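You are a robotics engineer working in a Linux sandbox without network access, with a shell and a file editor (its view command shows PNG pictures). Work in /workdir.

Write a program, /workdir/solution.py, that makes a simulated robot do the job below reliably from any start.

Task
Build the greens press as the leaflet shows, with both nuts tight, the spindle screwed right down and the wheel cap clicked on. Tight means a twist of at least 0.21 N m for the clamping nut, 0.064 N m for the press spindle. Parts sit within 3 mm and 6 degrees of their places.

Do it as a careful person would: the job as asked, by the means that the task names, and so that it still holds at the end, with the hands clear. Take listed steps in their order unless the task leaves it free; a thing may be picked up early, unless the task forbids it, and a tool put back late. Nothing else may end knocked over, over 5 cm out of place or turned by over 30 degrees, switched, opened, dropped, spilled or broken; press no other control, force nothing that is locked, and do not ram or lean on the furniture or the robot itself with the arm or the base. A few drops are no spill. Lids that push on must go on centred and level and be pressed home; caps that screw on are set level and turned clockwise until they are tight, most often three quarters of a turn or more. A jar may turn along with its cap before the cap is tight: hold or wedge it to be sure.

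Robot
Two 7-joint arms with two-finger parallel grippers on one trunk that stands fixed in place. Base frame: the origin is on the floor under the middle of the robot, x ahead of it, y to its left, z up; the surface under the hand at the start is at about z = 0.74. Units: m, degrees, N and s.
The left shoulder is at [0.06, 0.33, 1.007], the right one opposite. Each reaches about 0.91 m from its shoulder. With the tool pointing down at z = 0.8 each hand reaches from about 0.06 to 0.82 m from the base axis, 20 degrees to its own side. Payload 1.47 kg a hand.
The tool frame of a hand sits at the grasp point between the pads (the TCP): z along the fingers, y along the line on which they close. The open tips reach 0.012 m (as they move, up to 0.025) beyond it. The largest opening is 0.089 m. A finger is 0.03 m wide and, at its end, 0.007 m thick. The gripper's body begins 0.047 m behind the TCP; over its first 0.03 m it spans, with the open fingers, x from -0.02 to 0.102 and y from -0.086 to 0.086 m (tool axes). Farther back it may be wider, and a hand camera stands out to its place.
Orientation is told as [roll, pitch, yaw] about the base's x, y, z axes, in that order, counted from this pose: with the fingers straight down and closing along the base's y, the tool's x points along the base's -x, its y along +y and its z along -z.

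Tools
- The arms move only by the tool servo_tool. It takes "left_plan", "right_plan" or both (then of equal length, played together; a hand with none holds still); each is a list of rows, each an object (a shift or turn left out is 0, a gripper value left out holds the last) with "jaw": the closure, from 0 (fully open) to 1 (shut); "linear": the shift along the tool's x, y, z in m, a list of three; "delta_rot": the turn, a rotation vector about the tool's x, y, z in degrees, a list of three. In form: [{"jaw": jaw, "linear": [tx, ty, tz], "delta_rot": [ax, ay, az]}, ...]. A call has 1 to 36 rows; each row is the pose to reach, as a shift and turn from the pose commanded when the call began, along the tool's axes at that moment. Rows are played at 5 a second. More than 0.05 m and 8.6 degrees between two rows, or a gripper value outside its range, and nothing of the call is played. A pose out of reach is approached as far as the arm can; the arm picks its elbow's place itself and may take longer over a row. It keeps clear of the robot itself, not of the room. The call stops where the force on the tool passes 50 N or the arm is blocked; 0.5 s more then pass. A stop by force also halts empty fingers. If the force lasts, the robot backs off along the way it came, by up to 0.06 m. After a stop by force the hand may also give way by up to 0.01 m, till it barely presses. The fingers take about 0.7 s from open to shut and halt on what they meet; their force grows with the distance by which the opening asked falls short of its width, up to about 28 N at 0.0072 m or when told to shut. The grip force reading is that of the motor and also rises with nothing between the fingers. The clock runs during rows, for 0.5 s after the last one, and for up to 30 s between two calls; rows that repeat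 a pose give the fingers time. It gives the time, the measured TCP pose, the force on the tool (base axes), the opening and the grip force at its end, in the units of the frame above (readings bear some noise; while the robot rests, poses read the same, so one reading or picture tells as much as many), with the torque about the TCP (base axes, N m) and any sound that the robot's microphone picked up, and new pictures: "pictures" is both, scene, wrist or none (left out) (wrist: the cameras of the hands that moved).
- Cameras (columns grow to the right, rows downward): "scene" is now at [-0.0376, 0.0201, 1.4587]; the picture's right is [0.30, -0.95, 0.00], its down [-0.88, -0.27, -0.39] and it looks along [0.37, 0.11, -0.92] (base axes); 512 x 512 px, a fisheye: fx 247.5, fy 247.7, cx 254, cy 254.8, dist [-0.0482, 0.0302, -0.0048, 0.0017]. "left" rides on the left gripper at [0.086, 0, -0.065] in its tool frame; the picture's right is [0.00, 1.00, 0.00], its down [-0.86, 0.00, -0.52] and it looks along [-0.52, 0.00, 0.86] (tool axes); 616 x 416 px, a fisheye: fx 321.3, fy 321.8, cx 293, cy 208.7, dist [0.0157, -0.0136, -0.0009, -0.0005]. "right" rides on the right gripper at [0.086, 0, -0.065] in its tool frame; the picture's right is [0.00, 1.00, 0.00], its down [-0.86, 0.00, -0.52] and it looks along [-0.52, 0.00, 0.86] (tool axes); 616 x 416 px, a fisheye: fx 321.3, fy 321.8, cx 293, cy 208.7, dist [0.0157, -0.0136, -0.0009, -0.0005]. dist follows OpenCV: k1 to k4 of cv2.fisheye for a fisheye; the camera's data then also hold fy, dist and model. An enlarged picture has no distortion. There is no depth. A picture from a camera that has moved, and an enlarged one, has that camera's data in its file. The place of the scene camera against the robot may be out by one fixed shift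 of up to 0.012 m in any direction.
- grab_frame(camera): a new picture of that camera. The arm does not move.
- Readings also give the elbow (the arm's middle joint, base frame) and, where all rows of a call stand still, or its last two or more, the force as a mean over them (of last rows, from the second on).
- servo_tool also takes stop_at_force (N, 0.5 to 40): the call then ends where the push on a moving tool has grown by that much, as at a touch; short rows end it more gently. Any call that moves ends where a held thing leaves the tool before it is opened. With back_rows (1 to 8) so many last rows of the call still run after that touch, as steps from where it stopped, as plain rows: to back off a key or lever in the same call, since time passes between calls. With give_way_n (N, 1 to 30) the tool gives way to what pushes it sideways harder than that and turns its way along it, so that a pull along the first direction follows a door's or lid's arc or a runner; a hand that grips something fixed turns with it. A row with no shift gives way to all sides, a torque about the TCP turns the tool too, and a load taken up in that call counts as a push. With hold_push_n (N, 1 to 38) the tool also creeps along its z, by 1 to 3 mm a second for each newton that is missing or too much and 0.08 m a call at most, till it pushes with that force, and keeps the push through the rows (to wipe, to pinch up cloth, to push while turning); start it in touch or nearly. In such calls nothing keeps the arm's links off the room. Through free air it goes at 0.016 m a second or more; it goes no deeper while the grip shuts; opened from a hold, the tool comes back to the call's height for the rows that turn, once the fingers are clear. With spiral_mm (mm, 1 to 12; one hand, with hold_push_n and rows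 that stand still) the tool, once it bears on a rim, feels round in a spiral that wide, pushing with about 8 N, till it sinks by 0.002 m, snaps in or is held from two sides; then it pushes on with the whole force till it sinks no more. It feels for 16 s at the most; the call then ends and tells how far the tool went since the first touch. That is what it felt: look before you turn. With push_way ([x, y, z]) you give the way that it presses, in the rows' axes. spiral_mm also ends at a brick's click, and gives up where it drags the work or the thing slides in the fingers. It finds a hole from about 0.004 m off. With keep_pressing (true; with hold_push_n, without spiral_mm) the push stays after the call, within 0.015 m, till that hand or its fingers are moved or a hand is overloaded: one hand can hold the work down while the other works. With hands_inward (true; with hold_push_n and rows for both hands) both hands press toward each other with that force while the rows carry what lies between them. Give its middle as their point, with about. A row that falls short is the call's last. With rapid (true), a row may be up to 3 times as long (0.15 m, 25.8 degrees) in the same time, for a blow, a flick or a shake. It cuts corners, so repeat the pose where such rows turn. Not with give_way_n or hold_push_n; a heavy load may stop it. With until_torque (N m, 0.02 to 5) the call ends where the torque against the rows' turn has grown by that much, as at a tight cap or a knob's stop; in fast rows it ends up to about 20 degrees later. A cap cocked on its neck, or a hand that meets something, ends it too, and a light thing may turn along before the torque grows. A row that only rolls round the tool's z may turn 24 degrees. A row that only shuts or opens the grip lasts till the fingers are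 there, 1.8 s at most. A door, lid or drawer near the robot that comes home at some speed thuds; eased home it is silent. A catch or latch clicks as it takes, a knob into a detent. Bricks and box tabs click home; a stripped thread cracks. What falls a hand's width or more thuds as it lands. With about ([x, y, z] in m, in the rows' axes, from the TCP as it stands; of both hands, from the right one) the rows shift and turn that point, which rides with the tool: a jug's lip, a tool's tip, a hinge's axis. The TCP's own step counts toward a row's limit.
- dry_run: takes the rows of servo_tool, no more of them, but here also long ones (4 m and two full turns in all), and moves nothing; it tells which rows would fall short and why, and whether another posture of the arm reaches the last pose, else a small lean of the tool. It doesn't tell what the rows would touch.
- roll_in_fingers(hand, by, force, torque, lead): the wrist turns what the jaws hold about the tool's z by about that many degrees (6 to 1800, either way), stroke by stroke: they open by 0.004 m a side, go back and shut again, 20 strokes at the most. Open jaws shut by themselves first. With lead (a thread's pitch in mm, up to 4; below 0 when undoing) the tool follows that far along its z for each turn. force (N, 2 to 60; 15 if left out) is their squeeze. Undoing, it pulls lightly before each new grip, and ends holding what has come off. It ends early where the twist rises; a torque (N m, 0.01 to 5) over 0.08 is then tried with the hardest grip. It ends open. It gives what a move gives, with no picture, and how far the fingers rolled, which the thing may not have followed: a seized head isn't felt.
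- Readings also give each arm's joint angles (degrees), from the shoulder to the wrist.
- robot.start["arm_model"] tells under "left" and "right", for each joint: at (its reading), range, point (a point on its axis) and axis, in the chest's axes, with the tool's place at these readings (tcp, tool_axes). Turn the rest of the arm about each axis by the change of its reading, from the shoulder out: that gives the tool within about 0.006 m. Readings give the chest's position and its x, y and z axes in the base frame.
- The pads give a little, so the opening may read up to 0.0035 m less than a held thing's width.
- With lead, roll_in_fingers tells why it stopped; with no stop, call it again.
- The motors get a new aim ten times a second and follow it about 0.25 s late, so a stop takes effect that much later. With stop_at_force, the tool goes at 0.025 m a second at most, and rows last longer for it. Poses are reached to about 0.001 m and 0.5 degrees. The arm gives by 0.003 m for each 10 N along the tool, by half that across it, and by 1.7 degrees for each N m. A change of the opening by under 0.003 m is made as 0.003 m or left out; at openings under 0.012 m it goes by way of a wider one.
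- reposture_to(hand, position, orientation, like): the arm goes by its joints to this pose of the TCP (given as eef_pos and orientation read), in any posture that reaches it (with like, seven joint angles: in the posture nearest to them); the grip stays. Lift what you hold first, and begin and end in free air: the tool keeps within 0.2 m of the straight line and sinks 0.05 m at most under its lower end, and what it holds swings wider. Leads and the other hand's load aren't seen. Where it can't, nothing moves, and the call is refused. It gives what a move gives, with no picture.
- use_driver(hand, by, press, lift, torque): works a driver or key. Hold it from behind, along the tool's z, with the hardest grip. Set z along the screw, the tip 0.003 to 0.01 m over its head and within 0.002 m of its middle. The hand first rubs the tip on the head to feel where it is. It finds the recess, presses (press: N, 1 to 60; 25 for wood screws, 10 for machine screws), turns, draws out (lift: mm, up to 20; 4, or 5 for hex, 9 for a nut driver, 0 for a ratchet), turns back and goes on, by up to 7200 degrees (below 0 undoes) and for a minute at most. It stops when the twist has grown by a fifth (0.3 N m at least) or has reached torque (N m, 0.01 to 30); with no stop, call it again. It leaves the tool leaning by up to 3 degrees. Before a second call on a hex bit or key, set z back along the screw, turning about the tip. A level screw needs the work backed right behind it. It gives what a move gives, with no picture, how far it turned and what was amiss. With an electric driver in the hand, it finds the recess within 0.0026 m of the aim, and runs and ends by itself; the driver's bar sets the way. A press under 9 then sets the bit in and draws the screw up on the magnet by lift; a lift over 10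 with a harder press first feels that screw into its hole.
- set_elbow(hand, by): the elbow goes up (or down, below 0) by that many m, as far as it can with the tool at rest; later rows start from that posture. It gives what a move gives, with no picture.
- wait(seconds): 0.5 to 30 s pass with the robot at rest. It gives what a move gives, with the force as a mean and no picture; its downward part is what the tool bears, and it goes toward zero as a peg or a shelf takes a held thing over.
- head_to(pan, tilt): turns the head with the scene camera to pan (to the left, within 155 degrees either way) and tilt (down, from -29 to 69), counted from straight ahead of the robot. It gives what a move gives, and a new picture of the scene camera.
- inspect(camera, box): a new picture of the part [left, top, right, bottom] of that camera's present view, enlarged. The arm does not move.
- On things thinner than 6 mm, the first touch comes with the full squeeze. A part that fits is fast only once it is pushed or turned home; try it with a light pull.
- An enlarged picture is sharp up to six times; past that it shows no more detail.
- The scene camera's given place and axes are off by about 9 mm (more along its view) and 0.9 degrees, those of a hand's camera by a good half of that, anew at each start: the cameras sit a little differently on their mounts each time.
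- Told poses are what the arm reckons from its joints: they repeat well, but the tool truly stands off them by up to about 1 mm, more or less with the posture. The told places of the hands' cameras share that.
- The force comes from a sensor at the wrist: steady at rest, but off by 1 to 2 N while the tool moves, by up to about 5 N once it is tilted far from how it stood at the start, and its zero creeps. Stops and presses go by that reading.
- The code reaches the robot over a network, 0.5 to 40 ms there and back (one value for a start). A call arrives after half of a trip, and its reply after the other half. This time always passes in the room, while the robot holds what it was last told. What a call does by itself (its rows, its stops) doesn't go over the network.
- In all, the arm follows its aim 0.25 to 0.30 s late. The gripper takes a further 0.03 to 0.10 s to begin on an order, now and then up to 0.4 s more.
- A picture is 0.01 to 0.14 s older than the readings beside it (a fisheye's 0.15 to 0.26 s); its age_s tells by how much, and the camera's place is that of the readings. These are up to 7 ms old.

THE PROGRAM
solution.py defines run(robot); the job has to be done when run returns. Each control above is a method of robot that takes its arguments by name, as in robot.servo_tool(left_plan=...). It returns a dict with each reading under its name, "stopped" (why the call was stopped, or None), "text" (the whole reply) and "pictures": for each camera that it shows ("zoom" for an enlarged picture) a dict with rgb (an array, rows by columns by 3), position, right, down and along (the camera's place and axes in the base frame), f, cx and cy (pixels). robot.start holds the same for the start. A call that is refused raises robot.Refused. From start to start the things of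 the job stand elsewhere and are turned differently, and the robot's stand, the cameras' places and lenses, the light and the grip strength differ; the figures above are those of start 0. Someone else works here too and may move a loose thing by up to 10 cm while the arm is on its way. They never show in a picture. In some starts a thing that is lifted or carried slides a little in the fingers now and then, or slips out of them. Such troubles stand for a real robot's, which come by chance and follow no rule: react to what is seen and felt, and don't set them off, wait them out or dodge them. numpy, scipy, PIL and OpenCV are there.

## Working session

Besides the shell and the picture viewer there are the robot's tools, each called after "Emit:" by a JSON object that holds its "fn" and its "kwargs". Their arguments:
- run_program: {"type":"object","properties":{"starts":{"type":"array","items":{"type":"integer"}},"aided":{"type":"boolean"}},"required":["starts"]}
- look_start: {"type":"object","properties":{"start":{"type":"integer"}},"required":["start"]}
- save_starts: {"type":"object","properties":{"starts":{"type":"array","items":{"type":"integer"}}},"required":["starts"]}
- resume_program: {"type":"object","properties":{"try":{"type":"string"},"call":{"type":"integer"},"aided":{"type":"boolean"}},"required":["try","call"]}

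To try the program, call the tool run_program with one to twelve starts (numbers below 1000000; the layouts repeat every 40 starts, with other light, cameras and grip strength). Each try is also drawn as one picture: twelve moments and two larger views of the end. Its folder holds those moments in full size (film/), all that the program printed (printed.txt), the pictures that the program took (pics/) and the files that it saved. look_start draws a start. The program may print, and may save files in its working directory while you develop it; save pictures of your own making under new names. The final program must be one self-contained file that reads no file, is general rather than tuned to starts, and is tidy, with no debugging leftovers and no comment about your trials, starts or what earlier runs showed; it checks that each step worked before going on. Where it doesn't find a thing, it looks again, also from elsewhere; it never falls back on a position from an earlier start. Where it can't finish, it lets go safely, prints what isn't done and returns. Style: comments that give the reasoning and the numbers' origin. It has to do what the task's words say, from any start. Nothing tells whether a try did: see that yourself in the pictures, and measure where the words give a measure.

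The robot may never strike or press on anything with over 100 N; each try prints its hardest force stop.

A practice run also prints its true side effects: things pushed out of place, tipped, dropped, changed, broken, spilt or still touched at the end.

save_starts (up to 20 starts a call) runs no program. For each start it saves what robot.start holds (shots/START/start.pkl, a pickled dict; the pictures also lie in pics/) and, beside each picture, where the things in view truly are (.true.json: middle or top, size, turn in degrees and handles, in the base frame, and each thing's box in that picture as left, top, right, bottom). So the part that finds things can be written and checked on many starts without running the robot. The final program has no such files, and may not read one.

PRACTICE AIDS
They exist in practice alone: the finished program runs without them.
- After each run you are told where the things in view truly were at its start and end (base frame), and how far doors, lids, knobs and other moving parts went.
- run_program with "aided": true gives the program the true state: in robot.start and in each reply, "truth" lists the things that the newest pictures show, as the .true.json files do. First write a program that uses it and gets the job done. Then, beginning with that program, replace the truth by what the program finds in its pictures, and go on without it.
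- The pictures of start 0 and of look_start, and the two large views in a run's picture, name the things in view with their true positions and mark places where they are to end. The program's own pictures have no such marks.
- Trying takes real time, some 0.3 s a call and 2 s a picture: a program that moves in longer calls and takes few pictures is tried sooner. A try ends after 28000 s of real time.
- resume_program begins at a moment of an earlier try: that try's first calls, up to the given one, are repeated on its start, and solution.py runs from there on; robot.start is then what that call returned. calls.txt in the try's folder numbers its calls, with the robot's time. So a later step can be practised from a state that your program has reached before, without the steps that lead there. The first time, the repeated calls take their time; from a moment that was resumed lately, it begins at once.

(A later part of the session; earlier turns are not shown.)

```bash
cd /workdir; cat src/p5_arm.py src/p6_plan.py
```

```text
# --------------------------------------------------------------------------
# The arms
# --------------------------------------------------------------------------

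OPEN = 0.089            # the largest opening
FLIP = turn("X", 180)   # from upright axes to those of a tool that points down
UPPER_ARM, FOREARM = 0.298, 0.351       # from the arm model
LONGEST = 0.642         # shoulder to wrist: their sum, less a reserve
MARGIN = 0.02           # kept from everything on the way; the arm cuts corners by half of that
CRUISE = TABLE + 0.16   # an empty hand goes above any loose part, in case one has been moved


class Trouble(Exception):
    """A step went wrong; it may be tried again."""


def hand_pose(position, camera_way, tilt=0.0, roll=0.0):
    """A tool pose, told by the bearing from the fingers to the hand camera.

    A positive tilt swings the fingers toward that bearing, which lifts the camera."""
    return shift(*position) @ turn("ZYX", camera_way, -tilt, roll) @ FLIP


class Arm:
    def __init__(self, robot, side):
        self.robot, self.side = robot, side
        self.sign = 1 if side == "left" else -1
        self.shoulder = np.array([0.06, 0.33 * self.sign, 1.007])
        self.read(robot.start)
        self.lens = View(robot.start["pictures"][side])
        self.mount = inverse(self.pose) @ self.lens.told
        self.fix = np.eye(4)                    # from the told camera pose to the true one
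        self.load, self.grip = None, None       # the thing held, and its pose in the tool's frame
        self.held_width = 0.0                   # the opening when it was gripped
        self.grip_support = 0.0                 # how well a picture then matched that pose

    def read(self, reply):
        """Take in the readings of a reply. Returns why the arm stopped early, if it did."""
        roll, pitch, yaw = reply[self.side + "_orientation"]
        self.pose = (shift(*reply[self.side + "_eef_pos"]) @ turn("ZYX", yaw, pitch, roll)
                     @ turn("Y", 180))
        self.width = reply[self.side + "_width"]
        self.force = np.array(reply[self.side + "_contact_force"])
        self.joints = np.array(reply[self.side + "_joint angles"])
        self.reply = reply
        return reply["stopped"]

    # ---- reach

    def wrist(self, pose):
        """The wrist's centre: 247 mm behind the TCP and 76 mm inward (from the arm model)."""
        along = pose[:3, 2]
        flange = pose[:3, 3] - 0.247 * along
        inward = -heading(self.outward(flange))
        inward -= along * np.dot(inward, along)
        return flange + 0.076 * inward / (np.linalg.norm(inward) + 1e-9)

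    def outward(self, point):
        return bearing(np.asarray(point) - self.shoulder)

    def strain(self, pose):
        """How awkward a pose is, from about 0 (easy) to 3; infinite if it is out of reach."""
        span = self.wrist(pose) - self.shoulder
        stretch = np.linalg.norm(span)
        if not 0.2 < stretch < LONGEST:
            return np.inf
        # With the elbow up, the forearm's axis dips under the line from shoulder to wrist.
        dip = np.arccos((stretch ** 2 + FOREARM ** 2 - UPPER_ARM ** 2) / (2 * stretch * FOREARM)) + 0.22
        slope = np.arcsin(span[2] / stretch) - dip
        level = heading(bearing(span)) @ pose[:3, :3]
        forearm = level * np.cos(slope) + pose[2, :3] * np.sin(slope)
        # The last two joints. The wrist may also bend backward, past straight.
        bend = np.degrees(np.arccos(np.clip(forearm[2], -1, 1)))
        twist = abs(bearing(forearm * np.sign(np.dot(forearm[:2], level[:2]))))
        if twist > 150:         # the joint ends at 175 degrees, and the elbow may stand aside
            return np.inf
        return (twist / 150) ** 2 + max(0, stretch - 0.59) / 0.04 + max(0, 20 - bend) / 40

    def balls(self, pose, opening, shape=None, grip=None):
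        """Balls that fill the hand, the forearm and the load, in the base frame."""
        wrist = self.wrist(pose)
        parts = [carry_balls(pose, hand_balls(opening)),
                 [(*wrist + (self.shoulder - wrist) * share, 0.06) for share in (0, 0.15, 0.3, 0.45)]]
        if shape is not None:
            parts.append(np.c_[carry(pose @ grip, shape.body), np.zeros(len(shape.body))])
        return np.vstack(parts)

    # ---- paths

    def angles(self, pose):
        """Camera bearing, tilt and roll. The last joint is at mid range with the
        camera pointing outward, so the bearing is counted from there."""
        way, tilt, roll = Rotation.from_matrix((pose @ FLIP)[:3, :3]).as_euler("ZYX", degrees=True)
        middle = self.outward(pose[:3, 3])
        return np.array([middle + wrap(way - middle), -tilt, roll])

    def line(self, start, end, step=0.03):
        """Rows from one pose to another; a row may be 50 mm and 8.6 degrees long."""
        a, b = self.angles(start), self.angles(end)
        count = int(max(1, np.ceil(np.linalg.norm(end[:3, 3] - start[:3, 3]) / step),
                        np.ceil(np.abs(b - a).sum() / 7)))
        return [hand_pose(start[:3, 3] + (end[:3, 3] - start[:3, 3]) * i / count,
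                          *(a + (b - a) * i / count)) for i in range(1, count + 1)]

    def raised(self, pose, things, margin, *hand):
        """The pose lifted until the hand (opening, load, grip) is clear of everything."""
        balls, lift = self.balls(pose, *hand), 0.0
        while (gap := clearance(balls + (0, 0, lift, 0), things)) < margin:
            lift += max(margin - gap, 4 * MM)
        return shift(z=lift) @ pose

    def route(self, goal, things, *hand):
        """Rows that lead to the goal over whatever is in the way, or None.

        Far out the arm can neither rise nor turn much, so it may draw in first."""
        def drawn_in(pose, limit):
            excess = np.linalg.norm((pose[:3, 3] - self.shoulder)[:2]) - limit
            return shift(*-max(0, excess) * heading(self.outward(pose[:3, 3]))) @ pose

        for limit in (1.0, 0.66, 0.58, 0.5, 0.42):
            stops = [self.pose, drawn_in(self.pose, limit), drawn_in(goal, limit), goal]
            path = [self.pose] + [pose for a, b in zip(stops, stops[1:]) if not np.allclose(a, b)
                                 for pose in self.line(a, b)]
            gone = np.r_[0, np.cumsum([apart(a, b) for a, b in zip(path, path[1:])])]
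            left, first, last = gone[-1] - gone, self.pose[2, 3], goal[2, 3]
            if len(hand) > 1:       # a load goes low, so that it comes to no harm if it falls
                level = np.max([first - gone, last - left, np.full(len(path), min(first, last))], axis=0)
            else:
                level = np.maximum(np.linspace(first, last, len(path)),
                                   np.minimum(np.minimum(first + gone, last + left), CRUISE))
            path = [shift(z=z - pose[2, 3]) @ pose for z, pose in zip(level, path)]
            lifts = np.array([self.raised(pose, things, MARGIN, *hand)[2, 3] for pose in path]) - level
            # Be up one row before each obstacle, and don't dive between two of them.
            needs = maximum_filter1d(np.where(lifts > 0, level + lifts, 0), 3)
            level = np.maximum(level, np.minimum(np.maximum.accumulate(needs),
                                                 np.maximum.accumulate(needs[::-1])[::-1]))
            path = [self.pose] + [shift(z=z - pose[2, 3]) @ pose for z, pose in zip(level, path)] + [goal]
            rows = [pose for a, b in zip(path, path[1:]) if not np.allclose(a, b, atol=1e-5)
                    for pose in self.line(a, b, 0.04)]
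            if all(np.linalg.norm(self.wrist(pose) - self.shoulder) < LONGEST + 4 * MM for pose in rows):
                return rows + [goal]
        return None

    # ---- moving

    def play(self, poses, opening=None, **options):
        """Run through these poses. Returns why the arm stopped early, if it did.

        Rows are counted from the measured pose, so that no error is carried along."""
        while poses:
            steps = []
            for pose in poses[:36]:     # a call takes 36 rows, and turns of under half a circle
                steps.append(as_step(inverse(self.pose) @ pose))
                if np.linalg.norm(steps[-1][3:]) > 150:
                    break
            rows = [{"linear": s[:3].tolist(), "delta_rot": s[3:].tolist()} for s in steps]
            if opening is not None:
                rows[0]["jaw"] = float(np.clip(1 - opening / OPEN, 0, 1))
            if stopped := self.read(self.robot.servo_tool(**{self.side + "_plan": rows}, **options)):
                return stopped
            last, poses = poses[len(rows) - 1], poses[len(rows):]
            miss = np.abs(as_step(inverse(last) @ self.pose))
            if poses and (miss[:3].max() > 5 * MM or miss[3:].sum() > 1.5):
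                return "the arm fell short"
        return None

    def move(self, target, step=0.03, **options):
        rows = self.line(self.pose, target, step)
        return self.play(rows + rows[-1:], **options)

    def set_jaws(self, opening):
        self.play([self.pose], opening)

    def push(self, force, **options):
        """Press straight down with this force."""
        return self.play([self.pose] * 5, hold_push_n=force, push_way=(-self.pose[2, :3]).tolist(), **options)

    def holds(self, width):
        """Whether the opening fits a part of this width; the pads give by up to 3.5 mm."""
        return max(width - 4.5 * MM, 0.5 * MM) < self.width < width + 4 * MM

    def travel(self, goal, things, opening=None):
        """Go to a pose in free air, over whatever stands between."""
        hand = ((max(self.width, opening or 0),) if self.load is None
                else (self.width, self.load.shape, self.grip))
        rows = self.route(goal, [thing for thing in things if thing is not self.load], *hand)
        if rows is None:
            raise Trouble(f"the {self.side} hand finds no way")
        stopped = self.play(rows, opening)
        if not stopped and np.linalg.norm(self.pose[:3, 3] - goal[:3, 3]) > 2 * MM:
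            stopped = self.move(goal)
        if stopped or np.linalg.norm(self.pose[:3, 3] - goal[:3, 3]) > 5 * MM:
            raise Trouble(f"the {self.side} hand didn't arrive: {stopped}")
        # The elbow drifts sideways as the hand turns, and in the end a shoulder joint would run out.
        if abs(self.joints[2]) > 40:
            self.read(self.robot.set_elbow(hand=self.side, by=0.2))

    def twisted(self):
        """Whether the shoulder has flipped over, which leaves its joints close to their ends."""
        return abs(self.joints[2]) > 80

    def untwist(self):
        """Go to the same pose with the elbow up and the shoulder's joints near their middles."""
        self.read(self.robot.reposture_to(
            hand=self.side, position=self.reply[self.side + "_eef_pos"],
            orientation=self.reply[self.side + "_orientation"], like=[0, -25, 0, 120, 0, 85, 0]))

    def unwind(self):
        """Roll the last joint to the middle of its range; a pure roll may take 24 degrees a row."""
        angle = self.joints[6] * self.sign
        count = int(abs(angle) / 20) + 1
        self.play([self.pose @ turn("Z", angle * (i + 1) / count) for i in range(count)])

    # ---- seeing

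    def view(self, picture):
        return View(picture, self.fix, carry_balls(self.pose, hand_balls(self.width)))

    def picture(self):
        return self.view(self.robot.grab_frame(camera=self.side)["pictures"][self.side])

    def close_up(self, points, margin):
        """A picture of these points and a margin round them, enlarged as far as they fit into it."""
        self.lens.pose = self.pose @ self.mount @ self.fix
        pixels = self.lens.pixels(points)
        size = np.array(self.lens.rgb.shape[1::-1])
        low, high = np.clip(pixels.min(0), 0, size), np.clip(pixels.max(0), 0, size)
        # A sixfold enlargement is the most that adds detail.
        half = max((high - low).max() / 2 + margin * self.lens.scale(points.mean(0)), size[0] / 12)
        if half > 0.45 * size[1]:
            return self.picture()
        middle = np.clip((low + high) / 2, half, size - half)
        box = [int(v) for v in np.r_[middle - half, middle + half]]
        return self.view(self.robot.inspect(camera=self.side, box=box)["pictures"]["zoom"])


# --------------------------------------------------------------------------
# Choosing how to hold a part
# --------------------------------------------------------------------------

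PAD = 15 * MM           # half the width of a finger
SLANTS = (0, 10, 20, 30, 40, 50, -15, -30)      # of the fingers against a part that stays upright
ANY_SLANT = range(-120, 121, 10)


class Grasp:
    """One way for an arm to hold a part. `hold` is the tool's pose in the part's frame."""

    def __init__(self, arm, thing, pinch, spin, slant, roomy):
        self.arm, self.thing, self.pinch, self.spin, self.roomy = arm, thing, pinch, spin, roomy
        self.opening = pinch.width + (16 if roomy else 8) * MM
        # Slanted pads reach down only with a corner, so a low part is taken near that corner.
        tool, tip = hand_pose((0, 0, 0), 0, slant), tip_length(pinch.width)
        aside = -np.clip(slant / 30, -1, 1) * max(0, PAD - 1.2 * pinch.bite) * (abs(slant) < 55)
        contact = carry(tool, (aside, 0, tip - pinch.bite))
        lowest = carry(tool, [(-PAD, 0, tip), (PAD, 0, tip)])[:, 2].min()
        self.hold = turn("Z", spin) @ shift(pinch.at[0] - contact[0], pinch.at[1], pinch.low - lowest) @ tool
        self.pose = thing.pose @ self.hold
        self.clear = None

    def cost(self):
        _, tilt, roll = np.abs(self.arm.angles(self.pose))
        if max(tilt, roll) > 75:
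            return np.inf
        lopsided = abs(self.pinch.at[0]) / 0.05
        return self.arm.strain(self.pose) + tilt / 70 + roll / 30 + lopsided + (0 if self.roomy else 0.5)

    def fits(self, things):
        """Whether the hand has room here, open and shut, and can rise from here with the part."""
        if self.clear is None:
            wide, shut = (self.arm.balls(self.pose, width) for width in (self.opening, self.pinch.width))
            both = np.vstack([wide, shut])
            both[both[:, 3] > 20 * MM, 3] += (10 if self.roomy else 0) * MM     # all but the fingers
            self.clear = (min(clearance(wide, [self.thing]), clearance(both, things)) > 0.5 * MM
                          and np.isfinite(self.arm.strain(self.arm.raised(
                              self.pose, things, MARGIN, self.pinch.width, self.thing.shape, inverse(self.hold)))))
        return self.clear


def plan_move(part, goal, arms, things, slants):
    """The easiest pair of grasps (pick, place) that takes a part to the goal pose, or None."""
    shape, there = part.shape, Thing(part.shape, goal)
    things = [thing for thing in things if thing is not part]
    upright = lean(part.pose) < 20 and lean(goal) < 20
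    pairs = []
    for arm, pinch, slant in product(arms, shape.pinches[:1] if upright and shape is SPINDLE else shape.pinches,
                                     slants if upright else ANY_SLANT):
        for roomy in (True, False):
            picks, places = ([(cost, grasp) for spin in pinch.spins if np.isfinite(
                cost := (grasp := Grasp(arm, thing, pinch, spin, slant, roomy)).cost())]
                for thing in (part, there))
            # The part's symmetry lets it be put down turned by any multiple of its period.
            period = max(1, shape.period)
            pairs += [(a + b, pick, place) for (a, pick), (b, place) in product(picks, places)
                      if (pick.spin - place.spin) % period == 0]
    pairs.sort(key=lambda pair: pair[0])
    return next(((pick, place) for _, pick, place in pairs if pick.fits(things) and place.fits(things)), None)
```

```bash
cd /workdir; cat src/p7_cell.py
```

```text
# --------------------------------------------------------------------------
# The workplace: finding parts, picking them up and putting them down
# --------------------------------------------------------------------------

# What to look for and how many. Things of a rare colour or a large size come first,
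# so that they can't be mistaken for the later ones.
KIT = [(BEAM, 2), (WHEEL, 1), (STAND, 1), (DISH, 1), (PLATE, 1), (CUP, 1), (TRIVET, 1), (LEAFLET, 1),
       (SLEEVE, 2), (BLOCK, 1), (BUSH, 1), (NUT, 2), (WASHER, 2), (CAP, 1), (SPACER, 2), (SPINDLE, 1)]
# From these places, a third of a metre up, the hand cameras see all that the hands reach.
LOOKOUTS = {"right": [(0.72, -0.22), (0.42, -0.2)],
            "left": [(0.42, 0.55), (0.7, 0.55), (0.69, 0.18), (0.44, 0.18)]}
SEEN = 0.45         # the share of its edges that a thing must show to count as being there
TOUCH = 5           # N: well above the force reading's noise, well below what the pads hold


class Workplace:
    def __init__(self, robot):
        self.robot = robot
        self.arms = [Arm(robot, "right"), Arm(robot, "left")]
        self.things = []        # everything known to be on the table
        self.loose = []         # those of them that are still to be fitted
        self.letdowns = []      # where a closer look didn't find what was expected
        self.survey, self.rounds = None, 0

    # ---- taking turns

    def park(self, arm):
        """Move a hand up and out to its own side, clear of the table and the other arm."""
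        home = hand_pose((0.33, 0.55 * arm.sign, 1.1), 40 * arm.sign)
        if apart(arm.pose, home) > 0.02:
            arm.travel(home, self.things, OPEN)
        if arm.twisted():
            arm.untwist()

    def go(self, arm, pose, opening=None):
        for other in self.arms:
            if other is not arm or (arm.twisted() and arm.load is None):
                self.park(other)
        arm.travel(pose, self.things, opening)

    def others(self, part):
        return [thing for thing in self.things if thing is not part]

    # ---- looking over the table

    def look_round(self, arm):
        """Pictures of the arm's side of the table; each round sees it from a new angle."""
        swing = (0, 1, -1)[self.rounds % 3]
        views = []
        for x, y in LOOKOUTS[arm.side]:
            self.go(arm, hand_pose((x - 0.02 * abs(swing), y + 0.05 * swing, 1.08), -20 * swing, 24), OPEN)
            views.append(arm.picture())
        return views

    def calibrate(self, arm, thing, height, span):
        """Correct the hand camera's pose by three views of a flat part. Returns whether it worked."""
        views, middle = [], thing.pose[:3, 3]
        for way, aside in ((-110, -1), (0, 0), (110, 1)):
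            # Standing a little aside shows up an error in the camera's roll.
            way += arm.outward(middle)
            pose = hand_pose(middle + height * (0.3 * aside * heading(way + 90) + (0, 0, 1)), way)
            self.go(arm, arm.raised(pose, self.things, MARGIN, OPEN))
            views.append(arm.close_up(thing.points(), 2 * span + 5 * MM))
            views[-1].hidden_by = self.others(thing)
        fix, pose, support = calibrate(views, thing, span)
        if support > 0.6:
            arm.fix, thing.pose = arm.fix @ fix, pose
        return support > 0.6

    def take_stock(self):
        """Calibrate the cameras and find everything."""
        views, marks = [], {}
        for arm in self.arms:
            arm.unwind()
        for arm in self.arms:
            while arm not in marks:
                own = self.look_round(arm)
                survey = Survey(own)
                # A hand that points down reaches 0.65 m with ease; 0.23 m up it clears the rods.
                flat = (thing for shape in (WHEEL, BEAM, TRIVET)
                        for score, thing in survey.detect(shape, [], arm.shoulder, 0.65) if score > 0.35)
                mark = next((thing for thing in flat if self.calibrate(arm, thing, 0.23, 12 * MM)), None)
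                if mark is not None:
                    marks[arm] = mark
                elif self.rounds < 3:
                    self.rounds += 1
                else:
                    raise Trouble(f"the {arm.side} camera finds no part to check itself on")
            for view in own:
                view.correct(arm.fix)
            views += own
        self.survey = Survey(views)
        for shape, count in KIT:
            for _ in range(count):
                self.pick_out(shape)
        for arm, mark in reversed(marks.items()):
            self.calibrate(arm, min(self.things, key=lambda thing: apart(thing.pose, mark.pose)), 0.11, 2 * MM)

    def pick_out(self, shape):
        """Add the likeliest thing of this shape in the latest survey to the known ones."""
        stand = next((thing for thing in self.things if thing.shape is STAND), None)
        # The leaflet matters only if it stands by the press; nothing beyond a metre is in reach.
        area = (stand.pose[:3, 3], 0.4) if shape is LEAFLET and stand else (np.zeros(3), 1.0)
        known = [thing for thing in self.things if not (shape is SLEEVE and thing.shape is PEG)]
        found = [(score * 0.5 ** sum(apart(thing.pose, pose) < 0.02 for pose in self.letdowns), thing)
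                 for score, thing in self.survey.detect(shape, known, *area)]
        score, thing = max(found, key=lambda pair: pair[0], default=(0, None))
        if score < 0.12:
            return None
        self.things.append(thing)
        if shape.pinches:
            self.loose.append(thing)
        if shape is SLEEVE and thing.pose[2, 3] > TABLE + 4 * MM:
            self.things.append(Thing(PEG, standing(*thing.pose[:2, 3])))
        return thing

    def forget(self, thing):
        self.things, self.loose = self.others(thing), [part for part in self.loose if part is not thing]

    def find(self, shape):
        """A thing of this shape that isn't fitted yet; the table is looked over again if need be."""
        for _ in range(3):
            known = [thing for thing in (self.loose if shape.pinches else self.things) if thing.shape is shape]
            if known:
                return known[0]
            self.rounds += 1
            self.survey = Survey([view for arm in self.arms for view in self.look_round(arm)])
            if (thing := self.pick_out(shape)) is not None:
                return thing
        raise Trouble(f"the {shape.name} is nowhere to be seen")

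    # ---- looking closely

    def measure(self, views, thing, span, turns=0):
        """The pose of a thing that rests where it is thought to, give or take `span`, and its support."""
        for view in views:
            view.hidden_by = self.others(thing)
        guess = search(views, thing.shape, thing.pose, span, thing.likely_turns(turns))
        pose, support = fit(views, thing.shape, guess, [0.003, 0.003, 0.001, 0, 0, 3 if turns else 0])
        # One picture tells the distance poorly, so go along the line of sight to the known height.
        seen = carry(pose, views[0].edges(thing.shape, pose)[0] if support else [(0, 0, 0)])
        ray = seen.mean(0) - views[0].pose[:3, 3] if len(seen) else np.array([0, 0, -1])
        return shift(*ray * (guess[2, 3] - pose[2, 3]) / ray[2]) @ pose, support

    def locate_stand(self, arm, stand):
        """Measure the stand from above, with a close-up of each rod."""
        way = arm.outward(stand.pose[:3, 3])
        way += wrap(bearing(stand.pose[:3, 1]) - way, 180)
        pose = hand_pose(carry(stand.pose, (0, 0, 0.25)) - 0.05 * heading(way), way, 20)
        self.go(arm, arm.raised(pose, self.things, MARGIN, OPEN), OPEN)
        views = [arm.picture()]
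        stand.pose, support = self.measure(views, stand, 10 * MM, 4)
        views += [arm.close_up(carry(stand.pose, [(x * MM, 0, 0.16), (x * MM, 0, 0.18)]), 10 * MM)
                  for x in (-ROD_X, ROD_X)]
        stand.pose, support = self.measure(views, stand, 2 * MM, 1)
        return support

    def hover(self, arm, pose, part):
        """Above a grasp: the open hand is clear of everything and its tips are over the part."""
        top = carry(part.pose, part.shape.body)[:, 2].max()
        tips = carry(pose, [(x, 0, tip_length(OPEN)) for x in (-PAD, PAD)])[:, 2].min()
        return arm.raised(shift(z=max(0, top + MARGIN - tips)) @ pose, self.things, MARGIN, OPEN)

    def sight(self, grasp):
        """Go above a part and measure it. Returns whether it lies as the grasp expects."""
        arm, part = grasp.arm, grasp.thing
        self.go(arm, self.hover(arm, grasp.pose, part), OPEN)
        view = arm.close_up(part.points(), 15 * MM)
        pose, support = self.measure([view], part, 10 * MM, 8)
        if support < SEEN:
            self.letdowns.append(part.pose)
            self.forget(part)
            raise Trouble(f"the {part.shape.name} isn't where it was")
        moved, part.pose = apart(pose, part.pose), pose
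        return moved < 6 * MM

    def feel_load(self, arm, view):
        """Check how the part lies in the fingers. Returns whether it has slid."""
        part = arm.load
        part.pose = arm.pose @ arm.grip
        pose, support = self.measure([view], part, 3 * MM, 1)
        if apart(pose, part.pose) < 0.8 * MM and support > arm.grip_support - 0.2:
            return False
        # Between the pads it can only sink, and swing about the line on which they close.
        axes = turn("Z", bearing(arm.pose[:3, 1]) - 90)[:3, :3]
        pose, support = max((fit([view], part.shape, shift(z=-drop * MM) @ part.pose,
                                 [0.0002, 0.0002, 0.004, 0, 6, 0], 4 * MM, axes) for drop in (0, 4, 8)),
                            key=lambda result: result[1])
        if support > SEEN:
            part.pose, arm.grip, arm.grip_support = pose, inverse(arm.pose) @ pose, support
        return True

    # ---- handling

    def take(self, grasp):
        """Come down on a part from above, shut the fingers on it and lift it clear."""
        arm, part, width = grasp.arm, grasp.thing, grasp.pinch.width
        target = part.pose @ grasp.hold
        above = frame(np.r_[target[:2, 3], arm.pose[2, 3]], target[:3, :3])
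        arm.set_jaws(grasp.opening)
        arm.play(arm.line(arm.pose, above) + arm.line(above, target, 5 * MM) + [target], stop_at_force=TOUCH)
        if arm.pose[2, 3] - target[2, 3] > 2 * MM:
            raise Trouble(f"the fingers met something on their way to the {part.shape.name}")
        arm.set_jaws(0)
        if not arm.holds(width):
            raise Trouble(f"the fingers shut to {arm.width / MM:.0f} mm on the {part.shape.name}")
        # The pads have centred the part between them; while it still rests, its height is sure.
        grip = inverse(arm.pose) @ part.pose
        grip[1, 3] = inverse(grasp.hold)[1, 3]
        part.pose = arm.pose @ grip
        pose, support = self.measure([arm.close_up(part.points(), 6 * MM)], part, 3 * MM, 2)
        arm.load, arm.held_width, arm.grip_support = part, arm.width, support
        arm.grip = inverse(arm.pose) @ pose if support > SEEN else grip
        stopped = arm.move(arm.raised(arm.pose, self.others(part), MARGIN, width, part.shape, arm.grip), 0.015)
        if stopped or not arm.holds(width):
            raise Trouble(f"the {part.shape.name} didn't come along: {stopped}")

    def aim_at(self, arm, seat, mate):
        """Carry the load above its seat and line it up, by one picture of both it and its mate.

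        Returns the seat as that picture shows it."""
        part = arm.load
        self.go(arm, arm.raised(seat @ inverse(arm.grip), self.others(part), MARGIN,
                                arm.width, part.shape, arm.grip))
        part.pose = arm.pose @ arm.grip
        view = arm.close_up(np.vstack([part.points(), carry(seat, part.shape.body)]), 12 * MM)
        self.feel_load(arm, view)
        if mate is not None:
            pose, support = self.measure([view], mate, 3 * MM)
            if support > SEEN:
                seat = pose @ inverse(mate.pose) @ seat
        arm.move(shift(z=part.pose[2, 3] - seat[2, 3]) @ seat @ inverse(arm.grip))
        return seat

    def lower(self, arm, seat):
        """Lower the load to its seat; where it catches on a rim, feel for the way in."""
        goal, free = seat @ inverse(arm.grip), arm.force
        for force in [TOUCH] + [2 * TOUCH] * 5:     # a part on a rod rubs a little
            before = arm.pose[2, 3]
            arm.move(shift(z=-MM) @ goal, 3 * MM, stop_at_force=force)
            if arm.width < arm.held_width - 4 * MM:
                raise Trouble(f"the {arm.load.shape.name} left the fingers")
            if arm.pose[2, 3] - goal[2, 3] < 1.5 * MM:
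                return
            if before - arm.pose[2, 3] < 1.5 * MM:
                arm.push(8, spiral_mm=4)
            # The arm gives by 0.15 mm a newton across the tool; going that way ends the rubbing.
            goal[:2, 3] = arm.pose[:2, 3]
            arm.move(shift(*(arm.force - free)[:2] * 0.15 * MM) @ arm.pose)
        raise Trouble(f"the {arm.load.shape.name} sticks {(arm.pose[2, 3] - goal[2, 3]) / MM:.0f} mm above its seat")

    def let_go(self, arm, seat, opening):
        """Open the fingers, rise, and measure where the part has come to rest. Returns the support."""
        part, arm.load = arm.load, None
        part.pose = frame(np.r_[(arm.pose @ arm.grip)[:2, 3], seat[2, 3]], seat[:3, :3])
        arm.set_jaws(opening)
        arm.move(self.hover(arm, arm.pose, part), 0.015)
        arm.set_jaws(OPEN)
        part.pose, support = self.measure([arm.close_up(part.points(), 10 * MM)], part, 4 * MM, 4)
        return support

    def move_part(self, pick, place, mate=None):
        """One pick and place. Returns whether it was made; if not, it has to be planned anew."""
        if not self.sight(pick):
            return False
        self.take(pick)
        seat = self.aim_at(pick.arm, place.pose @ inverse(pick.hold), mate)
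        self.lower(pick.arm, seat)
        self.let_go(pick.arm, seat, pick.opening)
        return True

    def recover(self):
        """After a mishap, get both hands empty and up in the clear."""
        for arm in self.arms:
            part = arm.load
            if part is not None and arm.width > arm.held_width - 3 * MM:
                arm.move(arm.raised(arm.pose, self.others(part), MARGIN, arm.width, part.shape, arm.grip), 0.01)
                self.put_aside(arm)
                continue
            if part is not None:
                self.forget(part)
                arm.load = None
            arm.set_jaws(min(OPEN, arm.width + 8 * MM))
            arm.move(arm.raised(shift(z=0.01) @ arm.pose, self.things, MARGIN, OPEN), 0.015)

    def put_aside(self, arm):
        """Set the load down on a free place of the table, as it is held."""
        part = arm.load
        for spot in self.spare_places(part):
            for way in (0, 45, -45, 90, -90):
                hand = turn("Z", arm.outward(spot[:3, 3]) + way - arm.angles(arm.pose)[0]) @ frame(axes=arm.pose[:3, :3])
                seat = frame(spot[:3, 3], (hand @ arm.grip)[:3, :3])
                pose = seat @ inverse(arm.grip)
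                if np.isfinite(arm.strain(pose)) and clearance(arm.balls(pose, arm.width + 8 * MM), self.others(part)) > 0:
                    self.lower(arm, self.aim_at(arm, seat, None))
                    self.let_go(arm, seat, arm.width + 10 * MM)
                    return
        raise Trouble(f"there is no room to put the {part.shape.name} down")

    def spare_places(self, part):
        """Free places on the table for this part, those first that are nearest to both shoulders."""
        survey = self.survey
        size = max(part.shape.radius, part.shape.height / 2)
        room = np.minimum(survey.room(self.others(part)), survey.inland - 0.02)
        far = np.max([np.linalg.norm(survey.grid - arm.shoulder[:2], axis=2) for arm in self.arms], axis=0)
        cost = np.where(room > min(size + 0.015, 0.09), np.abs(far - 0.58) - room, np.inf)
        for _ in range(5):
            cell = np.unravel_index(cost.argmin(), cost.shape)
            if np.isfinite(cost[cell]):
                yield standing(*survey.grid[cell])
                cost[np.linalg.norm(survey.grid - survey.grid[cell], axis=2) < 0.07] = np.inf

    def next_move(self, part, seat, arm, slants):
        """The grasps of the first move on the way to the seat, and whether it ends there."""
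        if moves := plan_move(part, seat, [arm], self.things, slants):
            return moves, True
        for spot in self.spare_places(part):
            if (plan_move(Thing(part.shape, spot), seat, [arm], self.others(part), slants)
                    and (moves := plan_move(part, spot, self.arms, self.things, SLANTS))):
                return moves, False
        raise Trouble(f"no hand can take the {part.shape.name} to its place")
```

```bash
cd /workdir; for f in h_base h_t1 h_t2 st ed ov sv; do echo "#### $f"; cat dev/$f.py; done; ls runs; ls start0/pics shots | head -60
```

```text
#### h_base

# ---------------- dev harness
import pickle,time,os,traceback,sys
np.set_printoptions(precision=4,suppress=True,linewidth=200)
_print=print
def print(*a,**k):
    with open('log.txt','a') as f: _print(*a,file=f)
def say(*a): _print(*a); print(*a)
class Spy:
    def __init__(s,r,verbose=0): s.r=r; s.start=r.start; s.Refused=r.Refused; s.n=0; s.verbose=verbose; s.jmax=np.zeros(7); s.truth=None
    def __getattr__(s,name):
        f=getattr(s.r,name)
        def g(**k):
            rep=f(**k); s.n+=1
            if rep.get('truth'): s.truth=rep['truth']
            for side in ('left','right'):
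                if side+'_joint angles' in rep: s.jmax=np.maximum(s.jmax,np.abs(rep[side+'_joint angles']))
            if name not in ('grab_frame','inspect') and (s.verbose or rep.get('stopped') or 'reach' in rep['text'] or 'hold_push_n' in k or name!='servo_tool'):
                side=k.get('hand') or ('left' if 'left_plan' in k else 'right')
                extra=[l for l in rep['text'].split('\n') if not l.startswith(('left_','right_','t:','chest','head pan','left joints allow','right joints allow'))]
                print('   #%d %s %s'%(s.n,name[:5],side[0]),{a:b for a,b in k.items() if 'plan' not in a and a not in('push_way','hand')},'z%.1f'%((rep.get(side+'_eef_pos',[0,0,TABLE])[2]-TABLE)*1e3),'F',rep.get(side+'_contact_force'),'w',rep.get(side+'_width'),' | '.join(extra).replace('the commanded pose now lies on the row\'s line, as far along as the tool got','').replace('the force on the tool changed by as much as was asked','FORCE').replace('hand out of reach, approached as far as the arm can','SHORT')[:330],rep.get(side+'_joint angles') if 'reach' in rep['text'] else '')
            return rep
        return g
PICS=[0]
def draw(view,items,name):
    im=view.rgb.copy()
    for shape,pose in items:
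        p,w=view.edges(shape,pose)
        if not len(p): continue
        px,n=view.outline(inverse(view.pose)@pose,p,w); off,cl=view.nearest_edges(px,n,3)
        for q,o,c in zip(px,off,cl): cv2.circle(im,(int(q[0]*16),int(q[1]*16)),16,(0,255,0) if c>.2 and abs(o)<1.5 else (255,0,255),-1,cv2.LINE_AA,4)
    PICS[0]+=1; cv2.putText(im,'%d %s'%(PICS[0],name),(4,18),0,.6,(255,255,0),2)
    cv2.imwrite('o%03d.jpg'%PICS[0],im[...,::-1])
def packv(v): return {k:x for k,x in v.__dict__.items() if k not in('tone','colours','hidden_by','open')}
def unpackv(d):
    v=View.__new__(View); v.__dict__.update(d); v.tone=cv2.GaussianBlur(np.log(v.rgb.astype(np.float32)+30),(0,0),.8); v.colours={}; v.hidden_by=[]
    v.correct(inverse(v.told)@v.pose); return v
SHAPES={v.name:v for v in list(globals().values()) if isinstance(v,Shape) and v is not SQUARED_SPINDLE}
LOOKS=[]; CALL=None
def mm(a,b):
    d=np.r_[(a[:3,3]-b[:3,3])*1e3,Rotation.from_matrix(a[:3,:3]@b[:3,:3].T).as_rotvec(degrees=True)]
    return '[%.1f %.1f %.1f|%.1f %.1f %.1f]'%tuple(d)
_measure=Workplace.measure
def measure(self,views,thing,*a,**k):
    pose,sup=_measure(self,views,thing,*a,**k); who=sys._getframe(1).f_code.co_name
    for view in views:
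        draw(view,[(thing.shape,pose)],who+' %.2f'%sup)
        LOOKS.append((PICS[0],who,packv(view),thing.shape.name,thing.pose,pose,sup,[(t.shape.name,t.pose) for t in view.hidden_by]))
    print('  o%d %s %s %s %.2f'%(PICS[0],who,thing.shape.name.split()[-1],mm(pose,thing.pose),sup))
    return pose,sup
Workplace.measure=measure
_feel=Workplace.feel_load
def feel(self,arm,view):
    g=arm.pose@arm.grip; r=_feel(self,arm,view)
    if r: print('    SLID',mm(arm.pose@arm.grip,g),'%.2f w%.1f'%(arm.grip_support,arm.width*1e3)); draw(view,[(arm.load.shape,arm.load.pose)],'slid')
    return r
Workplace.feel_load=feel
_cal=calibrate
def calibrate(views,thing,span):
    r=_cal(views,thing,span); print('  cal',thing.shape.name,as_step(r[0]),mm(r[1],thing.pose),round(r[2],2)); return r
def save_state(w,tag,extra=None):
    d=dict(n=w.robot.n,things=[(t.shape.name,t.pose,t in w.loose) for t in w.things],fix=[a.fix for a in w.arms],aim=[None,None],extra=extra,
           load=[(w.things.index(a.load),a.grip,a.held_width,a.grip_support) if a.load is not None else None for a in w.arms],mount=[a.mount for a in w.arms],lens=[packv(a.lens) for a in w.arms])
    pickle.dump(d,open('state_%s.pkl'%tag,'wb')); print('STATE',tag,'call',w.robot.n)
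    if w.survey is not None and not os.path.exists('survey.pkl'): pickle.dump([packv(v) for v in w.survey.views],open('survey.pkl','wb'))
def load_state(cls,robot,folder,tag):
    d=pickle.load(open('/workdir/runs/%s/state_%s.pkl'%(folder,tag),'rb'))
    st=dict(robot.start); st['pictures']=pickle.load(open('/workdir/shots/0/start.pkl','rb'))['pictures']
    if 'left_eef_pos' not in st: st.update({k:v for k,v in robot.wait(seconds=.5).items() if k!='pictures'}); d['n']+=1
    robot.start=st; w=cls(robot); robot.n=CALL or d["n"]
    w.things=[Thing(SHAPES[n],p) for n,p,_ in d['things']]; w.loose=[t for t,(_,_,l) in zip(w.things,d['things']) if l]
    for a,f,aim,l,m,le in zip(w.arms,d['fix'],d['aim'],d['load'],d['mount'],d['lens']):
        a.fix,a.mount,a.lens=f,m,unpackv(le)
        if l: a.load,a.grip,a.held_width,a.grip_support=w.things[l[0]],*l[1:]
    w.survey=Survey([unpackv(v) for v in pickle.load(open('/workdir/runs/%s/survey.pkl'%folder,'rb'))])
    return w,d['extra']
#### h_t1
RESUME=None
def run(robot):
    robot=Spy(robot); t0=time.time()
    try:
        if RESUME: w,ex=load_state(Workplace,robot,*RESUME)
        else: w=Workplace(robot); w.take_stock(); save_state(w,'0'); ex=None
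        S=w.find(STAND); done={'stand':S} if not ex else {k:w.things[i] for k,i in ex.items()}
        L=w.arms[1]
        SE=[('dish',DISH,'stand',0,10,0),('trivet',TRIVET,'dish',0,4,45),('cup',CUP,'dish',0,16,0),('plate',PLATE,'cup',0,4,0),('s1',SLEEVE,'stand',105,10,0),('s2',SLEEVE,'stand',-105,10,0),('beam1',BEAM,'stand',0,120,0),('sp1',SPACER,'stand',105,132,0),('sp2',SPACER,'stand',-105,132,0),('bush',BUSH,'beam1',0,2,0),('beam2',BEAM,'stand',0,148,0),('w1',WASHER,'stand',105,160,0),('w2',WASHER,'stand',-105,160,0)]
        for name,sh,mate,x,z,yaw in SE:
            if name in done: continue
            for _ in range(6):
              try:
                if sh in(DISH,BEAM): w.locate_stand(L,S); print('stand',S.pose[:2,3],bearing(S.pose[:3,0]))
                seat=done[mate].pose@standing(x*MM,0,z*MM,yaw)
                part=w.find(sh); (pick,place),last=w.next_move(part,seat,L,(0,10,20,30,-15,-30))
                print(name,pick.arm.side,pick.arm.angles(pick.pose).round(),pick.arm.angles(place.pose).round(),pick.roomy,last,'t%.0f'%(time.time()-t0))
                if w.move_part(pick,place,done[mate] if last and sh is not BEAM else None) and last: break
              except Trouble as e: say('TROUBLE',e); w.recover()
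            else: raise Trouble('gave up')
            part.pose=frame(np.r_[part.pose[:2,3],seat[2,3]],seat[:3,:3]); print('  off',mm(part.pose,seat),part.pose[:2,3])
            w.loose.remove(part); done[name]=part; save_state(w,name,{k:w.things.index(v) for k,v in done.items()})
    except Exception: say(traceback.format_exc())
    say('jmax',robot.jmax,'calls',robot.n,'t',time.time()-t0); pickle.dump(LOOKS,open('looks.pkl','wb'))
#### h_t2
def brief(r): return [l for l in r['text'].split('\n') if not l.startswith(('right','left','chest','head'))]
def run(robot):
    robot=Spy(robot); t0=time.time()
    try:
        w,ex=load_state(Workplace,robot,'031_start73','sp3'); done={k:w.things[i] for k,i in ex.items()}
        S=done['stand']; L=arm=w.arms[1]; R=w.arms[0]
        sp=[t for t in w.things if t.shape is SPINDLE][0]; sp.shape=SQUARED_SPINDLE
        def tr(s):
            v=arm.close_up(carry(s,WHEEL.body),10*MM); draw(v,[],'roll')
            return 'z%.1f'%(((arm.pose@arm.grip)[2,3]-TABLE)*1e3),mm(arm.pose@arm.grip,s),arm.force,arm.width,[[t.get(k) for k in ('name','centre','yaw','tilt','foot_top_z')] for t in robot.truth if t['name'] in('press spindle','hand wheel','wheel cap')]
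        part=w.find(WHEEL); seat=sp.pose@shift(z=.067)
        (pick,place),last=w.next_move(part,seat,L,(0,10,20,30)); say(last,arm.angles(pick.pose),arm.angles(place.pose))
        w.sight(pick); w.take(pick)
        s=w.aim_at(arm,place.pose@inverse(pick.hold),None)
        w.lower(arm,s); say(tr(s)); w.let_go(arm,s,pick.opening); w.loose.remove(part); say(tr(s))
        part=w.find(CAP); seat=sp.pose@shift(z=.085)
        (pick,place),last=w.next_move(part,seat,L,(0,10,20,30)); say(last,arm.angles(pick.pose),arm.angles(place.pose))
        w.sight(pick); w.take(pick)
        s=w.aim_at(arm,place.pose@inverse(pick.hold),sp)
        save_state(w,'cap',ex); say('call',robot.n)
        arm.move(shift(z=-2*MM)@s@inverse(arm.grip),2*MM,stop_at_force=4); say(brief(arm.reply),tr(s))
        arm.push(8,spiral_mm=2); say(brief(arm.reply),tr(s))
        for f in (12,18,25,35):
            arm.push(f); say(f,brief(arm.reply),tr(s))
            if 'click' in arm.reply['text']: break
        w.let_go(arm,s,pick.opening); say(tr(s))
    except Exception: say(traceback.format_exc())
    pickle.dump(LOOKS,open('looks.pkl','wb'))
#### st
exec(open('/workdir/dev/sv.py').read())
class Fake:
    def __init__(s): s.start=pickle.load(open('/workdir/shots/0/start.pkl','rb'))
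def state(run,tag):
    folder=glob.glob(f'/workdir/runs/{run}*')[0]
    d=pickle.load(open(f'{folder}/state_{tag}.pkl','rb')); w=Workplace(Fake())
    w.things=[Thing(SHAPES[n],p) for n,p,_ in d['things']]; w.loose=[t for t,(_,_,l) in zip(w.things,d['things']) if l]
    w.survey=Survey([unpack(v) for v in pickle.load(open(f'{folder}/survey.pkl','rb'))])
    return w,({k:w.things[i] for k,i in d['extra'].items()} if d['extra'] else {})
def show(w,path='/tmp/v.png',cols=3):
    ims=[]
    for v in w.survey.views:
        v.hidden_by=[]; ims.append(overlay(v,[(t.shape,t.pose) for t in w.things]))
    while len(ims)%cols: ims.append(ims[0]*0)
    cv2.imwrite(path,np.vstack([np.hstack(ims[i:i+cols]) for i in range(0,len(ims),cols)])[...,::-1])
#### ed
def sub(f,a,b,n=1):
    s=open(f).read(); assert s.count(a)>=1,(f,a); open(f,'w').write(s.replace(a,b) if n==0 else s.replace(a,b,n))
def between(f,a,b,new):
    s=open(f).read(); i=s.index(a); j=s.index(b,i); open(f,'w').write(s[:i]+new+s[j:])
#### ov
import sys,glob,cv2,numpy as np
d=glob.glob('/workdir/runs/%s*'%sys.argv[1])[0]; ids=[int(a) for a in sys.argv[2:]]
ims=[cv2.imread('%s/o%03d.jpg'%(d,i)) for i in ids]; n=min(4,len(ims)); H=420 if len(ims)>2 else 600
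ims=[cv2.resize(i,None,fx=H/max(i.shape[:2]),fy=H/max(i.shape[:2]),interpolation=cv2.INTER_AREA) for i in ims]
ims=[np.pad(i,((0,H-i.shape[0]),(0,H-i.shape[1]),(0,0))) for i in ims]
while len(ims)%n: ims.append(ims[0]*0)
cv2.imwrite('/tmp/v.png',np.vstack([np.hstack(ims[i:i+n]) for i in range(0,len(ims),n)]))
#### sv
exec(open('/workdir/dev/tools.py').read())
def survey_log(n):
    f=[g for g in sorted(glob.glob(f'/workdir/runs/01[0-4]_start{n}/log.pkl'))][-1]
    return pickle.load(open(f,'rb'))
NAMES={'press stand':STAND,'drip dish':DISH,'cross trivet':TRIVET,'strainer cup':CUP,'press plate':PLATE,'long sleeve':SLEEVE,'cross beam':BEAM,'short spacer':SPACER,'thick washer':WASHER,'square bush':BUSH,'hand wheel':WHEEL,'clamping nut':NUT}
def truth(n):
    out={}
    for f in glob.glob(f'/workdir/shots/{n%40}/pics/*.true.json'):
        d=json.load(open(f)); d=d if isinstance(d,list) else d.get('things',d)
        for t in d:
            if t['name'] in NAMES:
                out[(t['name'],round(t['centre'][0],2),round(t['centre'][1],2))]=(NAMES[t['name']],standing(*t['centre'][:2],t['foot_top_z'][0],t['yaw']+(30 if 'nut' in t['name'] else 0)))
    return list(out.values())
def unpack(d):
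    v=View.__new__(View); v.__dict__.update(d); v.tone=cv2.GaussianBlur(np.log(v.rgb.astype(np.float32)+30),(0,0),.8); v.colours={}; v.hidden_by=[]
    v.correct(inverse(v.told)@v.pose); return v
def cal_log(n,run='012'):
    d=pickle.load(open(f'/workdir/runs/{run}_start{n}/log.pkl','rb'))
    return [unpack(v) for v in d['views']],{k:([unpack(v) for v in c],p,f) for k,(c,p,f) in d['cal'].items()}
SHAPES={v.name:v for v in list(globals().values()) if isinstance(v,Shape) and v is not SQUARED_SPINDLE}
def looks(run):
    out=[]
    for i,who,v,name,p0,p,sup,hid in pickle.load(open(glob.glob(f'/workdir/runs/{run}*/looks.pkl')[0],'rb')):
        v=unpack(v); v.hidden_by=[Thing(SHAPES[n],q) for n,q in hid]; out.append((i,who,v,SHAPES[name],p0,p,sup))
    return out
def mm(a,b):
    d=np.r_[(a[:3,3]-b[:3,3])*1e3,Rotation.from_matrix(a[:3,:3]@b[:3,:3].T).as_rotvec(degrees=True)]
    return '[%.1f %.1f %.1f|%.1f %.1f %.1f]'%tuple(d)
002_start1
004_start0
005_start0
006_start0
007_start0
008_start0
009_start13
010_start40
010_start51
011_start40
011_start41
011_start42
011_start43
011_start44
011_start45
011_start46
011_start47
011_start48
011_start49
012_start41
012_start42
012_start43
012_start46
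012_start47
013_start46
014_start46
015_start46
016_start46
017_start46
018_start46
019_start46
020_start46
021_start46
022_start63
022_start67
022_start73
023_start63
024_start63
025_start73
026_start73
027_start73
028_start73
029_start73
030_start73
031_start73
032_start73
shots:
0
1
10
11
12
13
14
15
16
17
18
19
2
20
21
22
23
24
25
26
27
28
29
3
30
31
32
33
34
35
36
37
38
39
4
5
6
7
8
9

start0/pics:
000_left.json
000_left.png
000_right.json
000_right.png
000_scene.json
000_scene.png
```

```bash
cd /workdir; ls pics runs/004_start0 runs/004_start0/pics runs/005_start0/pics runs/032_start73| head -80; cat dev/tools.py dev/det.py; tail -30 runs/032_start73/printed.txt | cut -c1-400
```

```text
pics:

runs/004_start0:
calls.txt
film
film.png
pics
printed.txt
solution.py

runs/004_start0/pics:
000_left.json
000_left.png
000_right.json
000_right.png
000_scene.json
000_scene.png
002_scene.json
002_scene.png
003_zoom.json
003_zoom.png
004_zoom.json
004_zoom.png

runs/005_start0/pics:
000_left.json
000_left.png
000_right.json
000_right.png
000_scene.json
000_scene.png
002_left.json
002_left.png
003_zoom.json
003_zoom.png
004_zoom.json
004_zoom.png
005_zoom.json
005_zoom.png
006_zoom.json
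006_zoom.png
007_zoom.json
007_zoom.png
008_zoom.json
008_zoom.png
009_zoom.json
009_zoom.png

runs/032_start73:
calls.txt
film
film.png
log.txt
looks.pkl
o001.jpg
o002.jpg
o003.jpg
o004.jpg
o005.jpg
o006.jpg
o007.jpg
o008.jpg
o009.jpg
o010.jpg
o011.jpg
o012.jpg
o013.jpg
o014.jpg
o015.jpg
o016.jpg
o017.jpg
o018.jpg
pics
printed.txt
solution.py
state_cap.pkl
survey.pkl
import sys,glob,pickle,json,os
sys.path.insert(0,'/workdir/dev')
import numpy as np, cv2
from cam import tile
np.set_printoptions(precision=4,suppress=True,linewidth=200)
for f in sorted(glob.glob('/workdir/src/p*.py')): exec(compile(open(f).read(),f,'exec'))
def loadpic(path):
    path=path.replace('.png','').replace('.json','')
    d=json.load(open(path+'.json')); d['rgb']=cv2.imread(path+'.png')[...,::-1].copy(); return d
def overlay(view,items,up=1,crop=False):
    im=cv2.resize(view.rgb,None,fx=up,fy=up,interpolation=cv2.INTER_CUBIC) if up!=1 else view.rgb.copy()
    al=[]
    for shape,pose in items:
        p,w=view.edges(shape,pose)
        if not len(p): continue
        px,n=view.outline(inverse(view.pose)@pose,p,w); off,cl=view.nearest_edges(px,n,3)
        al.append(px)
        for q,o,c in zip((px+.5)*up-.5,off,cl):
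            cv2.circle(im,(int(q[0]*16),int(q[1]*16)),16,(0,255,0) if c>.2 and abs(o)<1.5 else (255,0,255),-1,cv2.LINE_AA,4)
    if crop and al:
        al=np.vstack(al)*up; a=np.maximum(al.min(0)-20,0).astype(int); b=(al.max(0)+20).astype(int); im=im[a[1]:b[1],a[0]:b[0]]
    return im
exec(open('/workdir/dev/sv.py').read())
import time
ORDER=[(BEAM,2),(WHEEL,1),(STAND,1),(DISH,1),(PLATE,1),(CUP,1),(TRIVET,1),(LEAFLET,1),(SLEEVE,2),(BLOCK,1),(BUSH,1),(NUT,2),(WASHER,2),(CAP,1),(SPACER,2),(SPINDLE,1)]
for n in map(int,sys.argv[1:]):
    T=truth(n); V,_=cal_log(n)
    S=Survey(V); known=[]; out=[]; t0=time.time()
    for sh,c in ORDER:
        t=time.time(); r=S.detect(sh,known,*((known[3].pose[:3,3],.4) if sh is LEAFLET else (np.zeros(3),1.0)))
        err=[min([apart(p.pose,q) for s,q in T if s is sh]+[9]) for _,p in r[:c]]
        out.append('%s %s|%s %s%s'%(sh.name.split()[-1],' '.join('%.2f'%s for s,_ in r[:c]),' '.join('%.2f'%s for s,_ in r[c:c+1]),' '.join('%.0f'%(e*1e3) if e<9 else '-' for e in err),' %.1fs'%(time.time()-t) if time.time()-t>3 else ''))
        known+=[p for _,p in r[:c]]
        if sh is SLEEVE: known+=[Thing(PEG,shift(z=-.008)@p.pose) for _,p in r[:c]]
    print(n,'%.0fs'%(time.time()-t0),'; '.join(out),known[-1].middle(),round(bearing(known[-1].pose[:3,2])))
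    for v in V: v.hidden_by=[]
    tile([overlay(v,[(k.shape,k.pose) for k in known]) for v in V],3,f'/tmp/d{n}.png')
True [-31.0765  -0.      -0.    ] [-46.0246  -0.      -0.    ]
('z178.3', '[-0.1 0.3 -0.6|-0.1 -0.4 -0.1]', array([0.1, 2.5, 0.1]), 0.0311, [['hand wheel', [0.574, 0.146, 0.927], -107.0, 0, [0.918, 0.936]]])
('z192.5', '[-0.2 -0.0 13.6|-0.1 -0.4 -0.1]', array([ 0.4, -0.2, -0.9]), 0.0884, [['hand wheel', [0.574, 0.147, 0.927], -108.0, 0, [0.918, 0.936]]])
True [-59.9991  -0.      -0.    ] [-16.0246  -0.      -0.    ]
call 523
['t: 1296.6', "stopped in row 16 (left hand): the force on the tool changed by as much as was asked; the commanded pose now lies on the row's line, as far along as the tool got"] ('z204.6', '[0.0 -0.6 7.7|0.0 0.0 0.0]', array([ 0.1,  0.1, -0.5]), 0.0236, [['hand wheel', [0.574, 0.147, 0.927], -108.0, 0, [0.918, 0.936]]])
['t: 1299.8', 'the left tool went since the first touch: [-0.0007, -0.0001, -0.0072]', 'stopped in row 5 (left hand): it sank and bears again, or is held from two sides; the commanded pose is now the measured one'] ('z197.5', '[-0.3 -0.8 0.6|-0.1 -0.5 0.0]', array([-0.4,  0.3,  0.4]), 0.0236, [['hand wheel', [0.575, 0.147, 0.927], -108.0, 0, [0.918, 0.936]]])
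12 ['t: 1301.4'] ('z197.3', '[0.0 -0.9 0.4|-0.1 -0.8 0.0]', array([-4.8,  2. , 11.5]), 0.0236, [['hand wheel', [0.575, 0.147, 0.927], -108.0, 0, [0.918, 0.936]]])
18 ['t: 1303.0', 'heard: snap'] ('z196.1', '[0.4 -0.8 -0.8|-0.2 -1.0 0.0]', array([-8.1,  3.6, 17. ]), 0.0236, [['hand wheel', [0.575, 0.147, 0.927], -107.0, 1, [0.917, 0.937]]])
25 ['t: 1304.7'] ('z194.3', '[1.2 -1.3 -2.6|-0.3 -1.4 0.0]', array([-8.5,  3.3, 24. ]), 0.0236, [['hand wheel', [0.575, 0.147, 0.927], -107.0, 1, [0.917, 0.937]]])
35 ['t: 1306.3'] ('z194.3', '[1.5 -1.4 -2.6|-0.3 -1.6 0.0]', array([-13.6,   5.5,  35.7]), 0.0236, [['hand wheel', [0.576, 0.147, 0.927], -107.0, 1, [0.917, 0.937]]])
('z190.3', '[0.0 -1.2 -6.6|-0.3 -0.5 0.0]', array([ 0.4, -0.2, -0.9]), 0.0884, [['hand wheel', [0.575, 0.147, 0.927], -107.0, 0, [0.918, 0.936]]])
```

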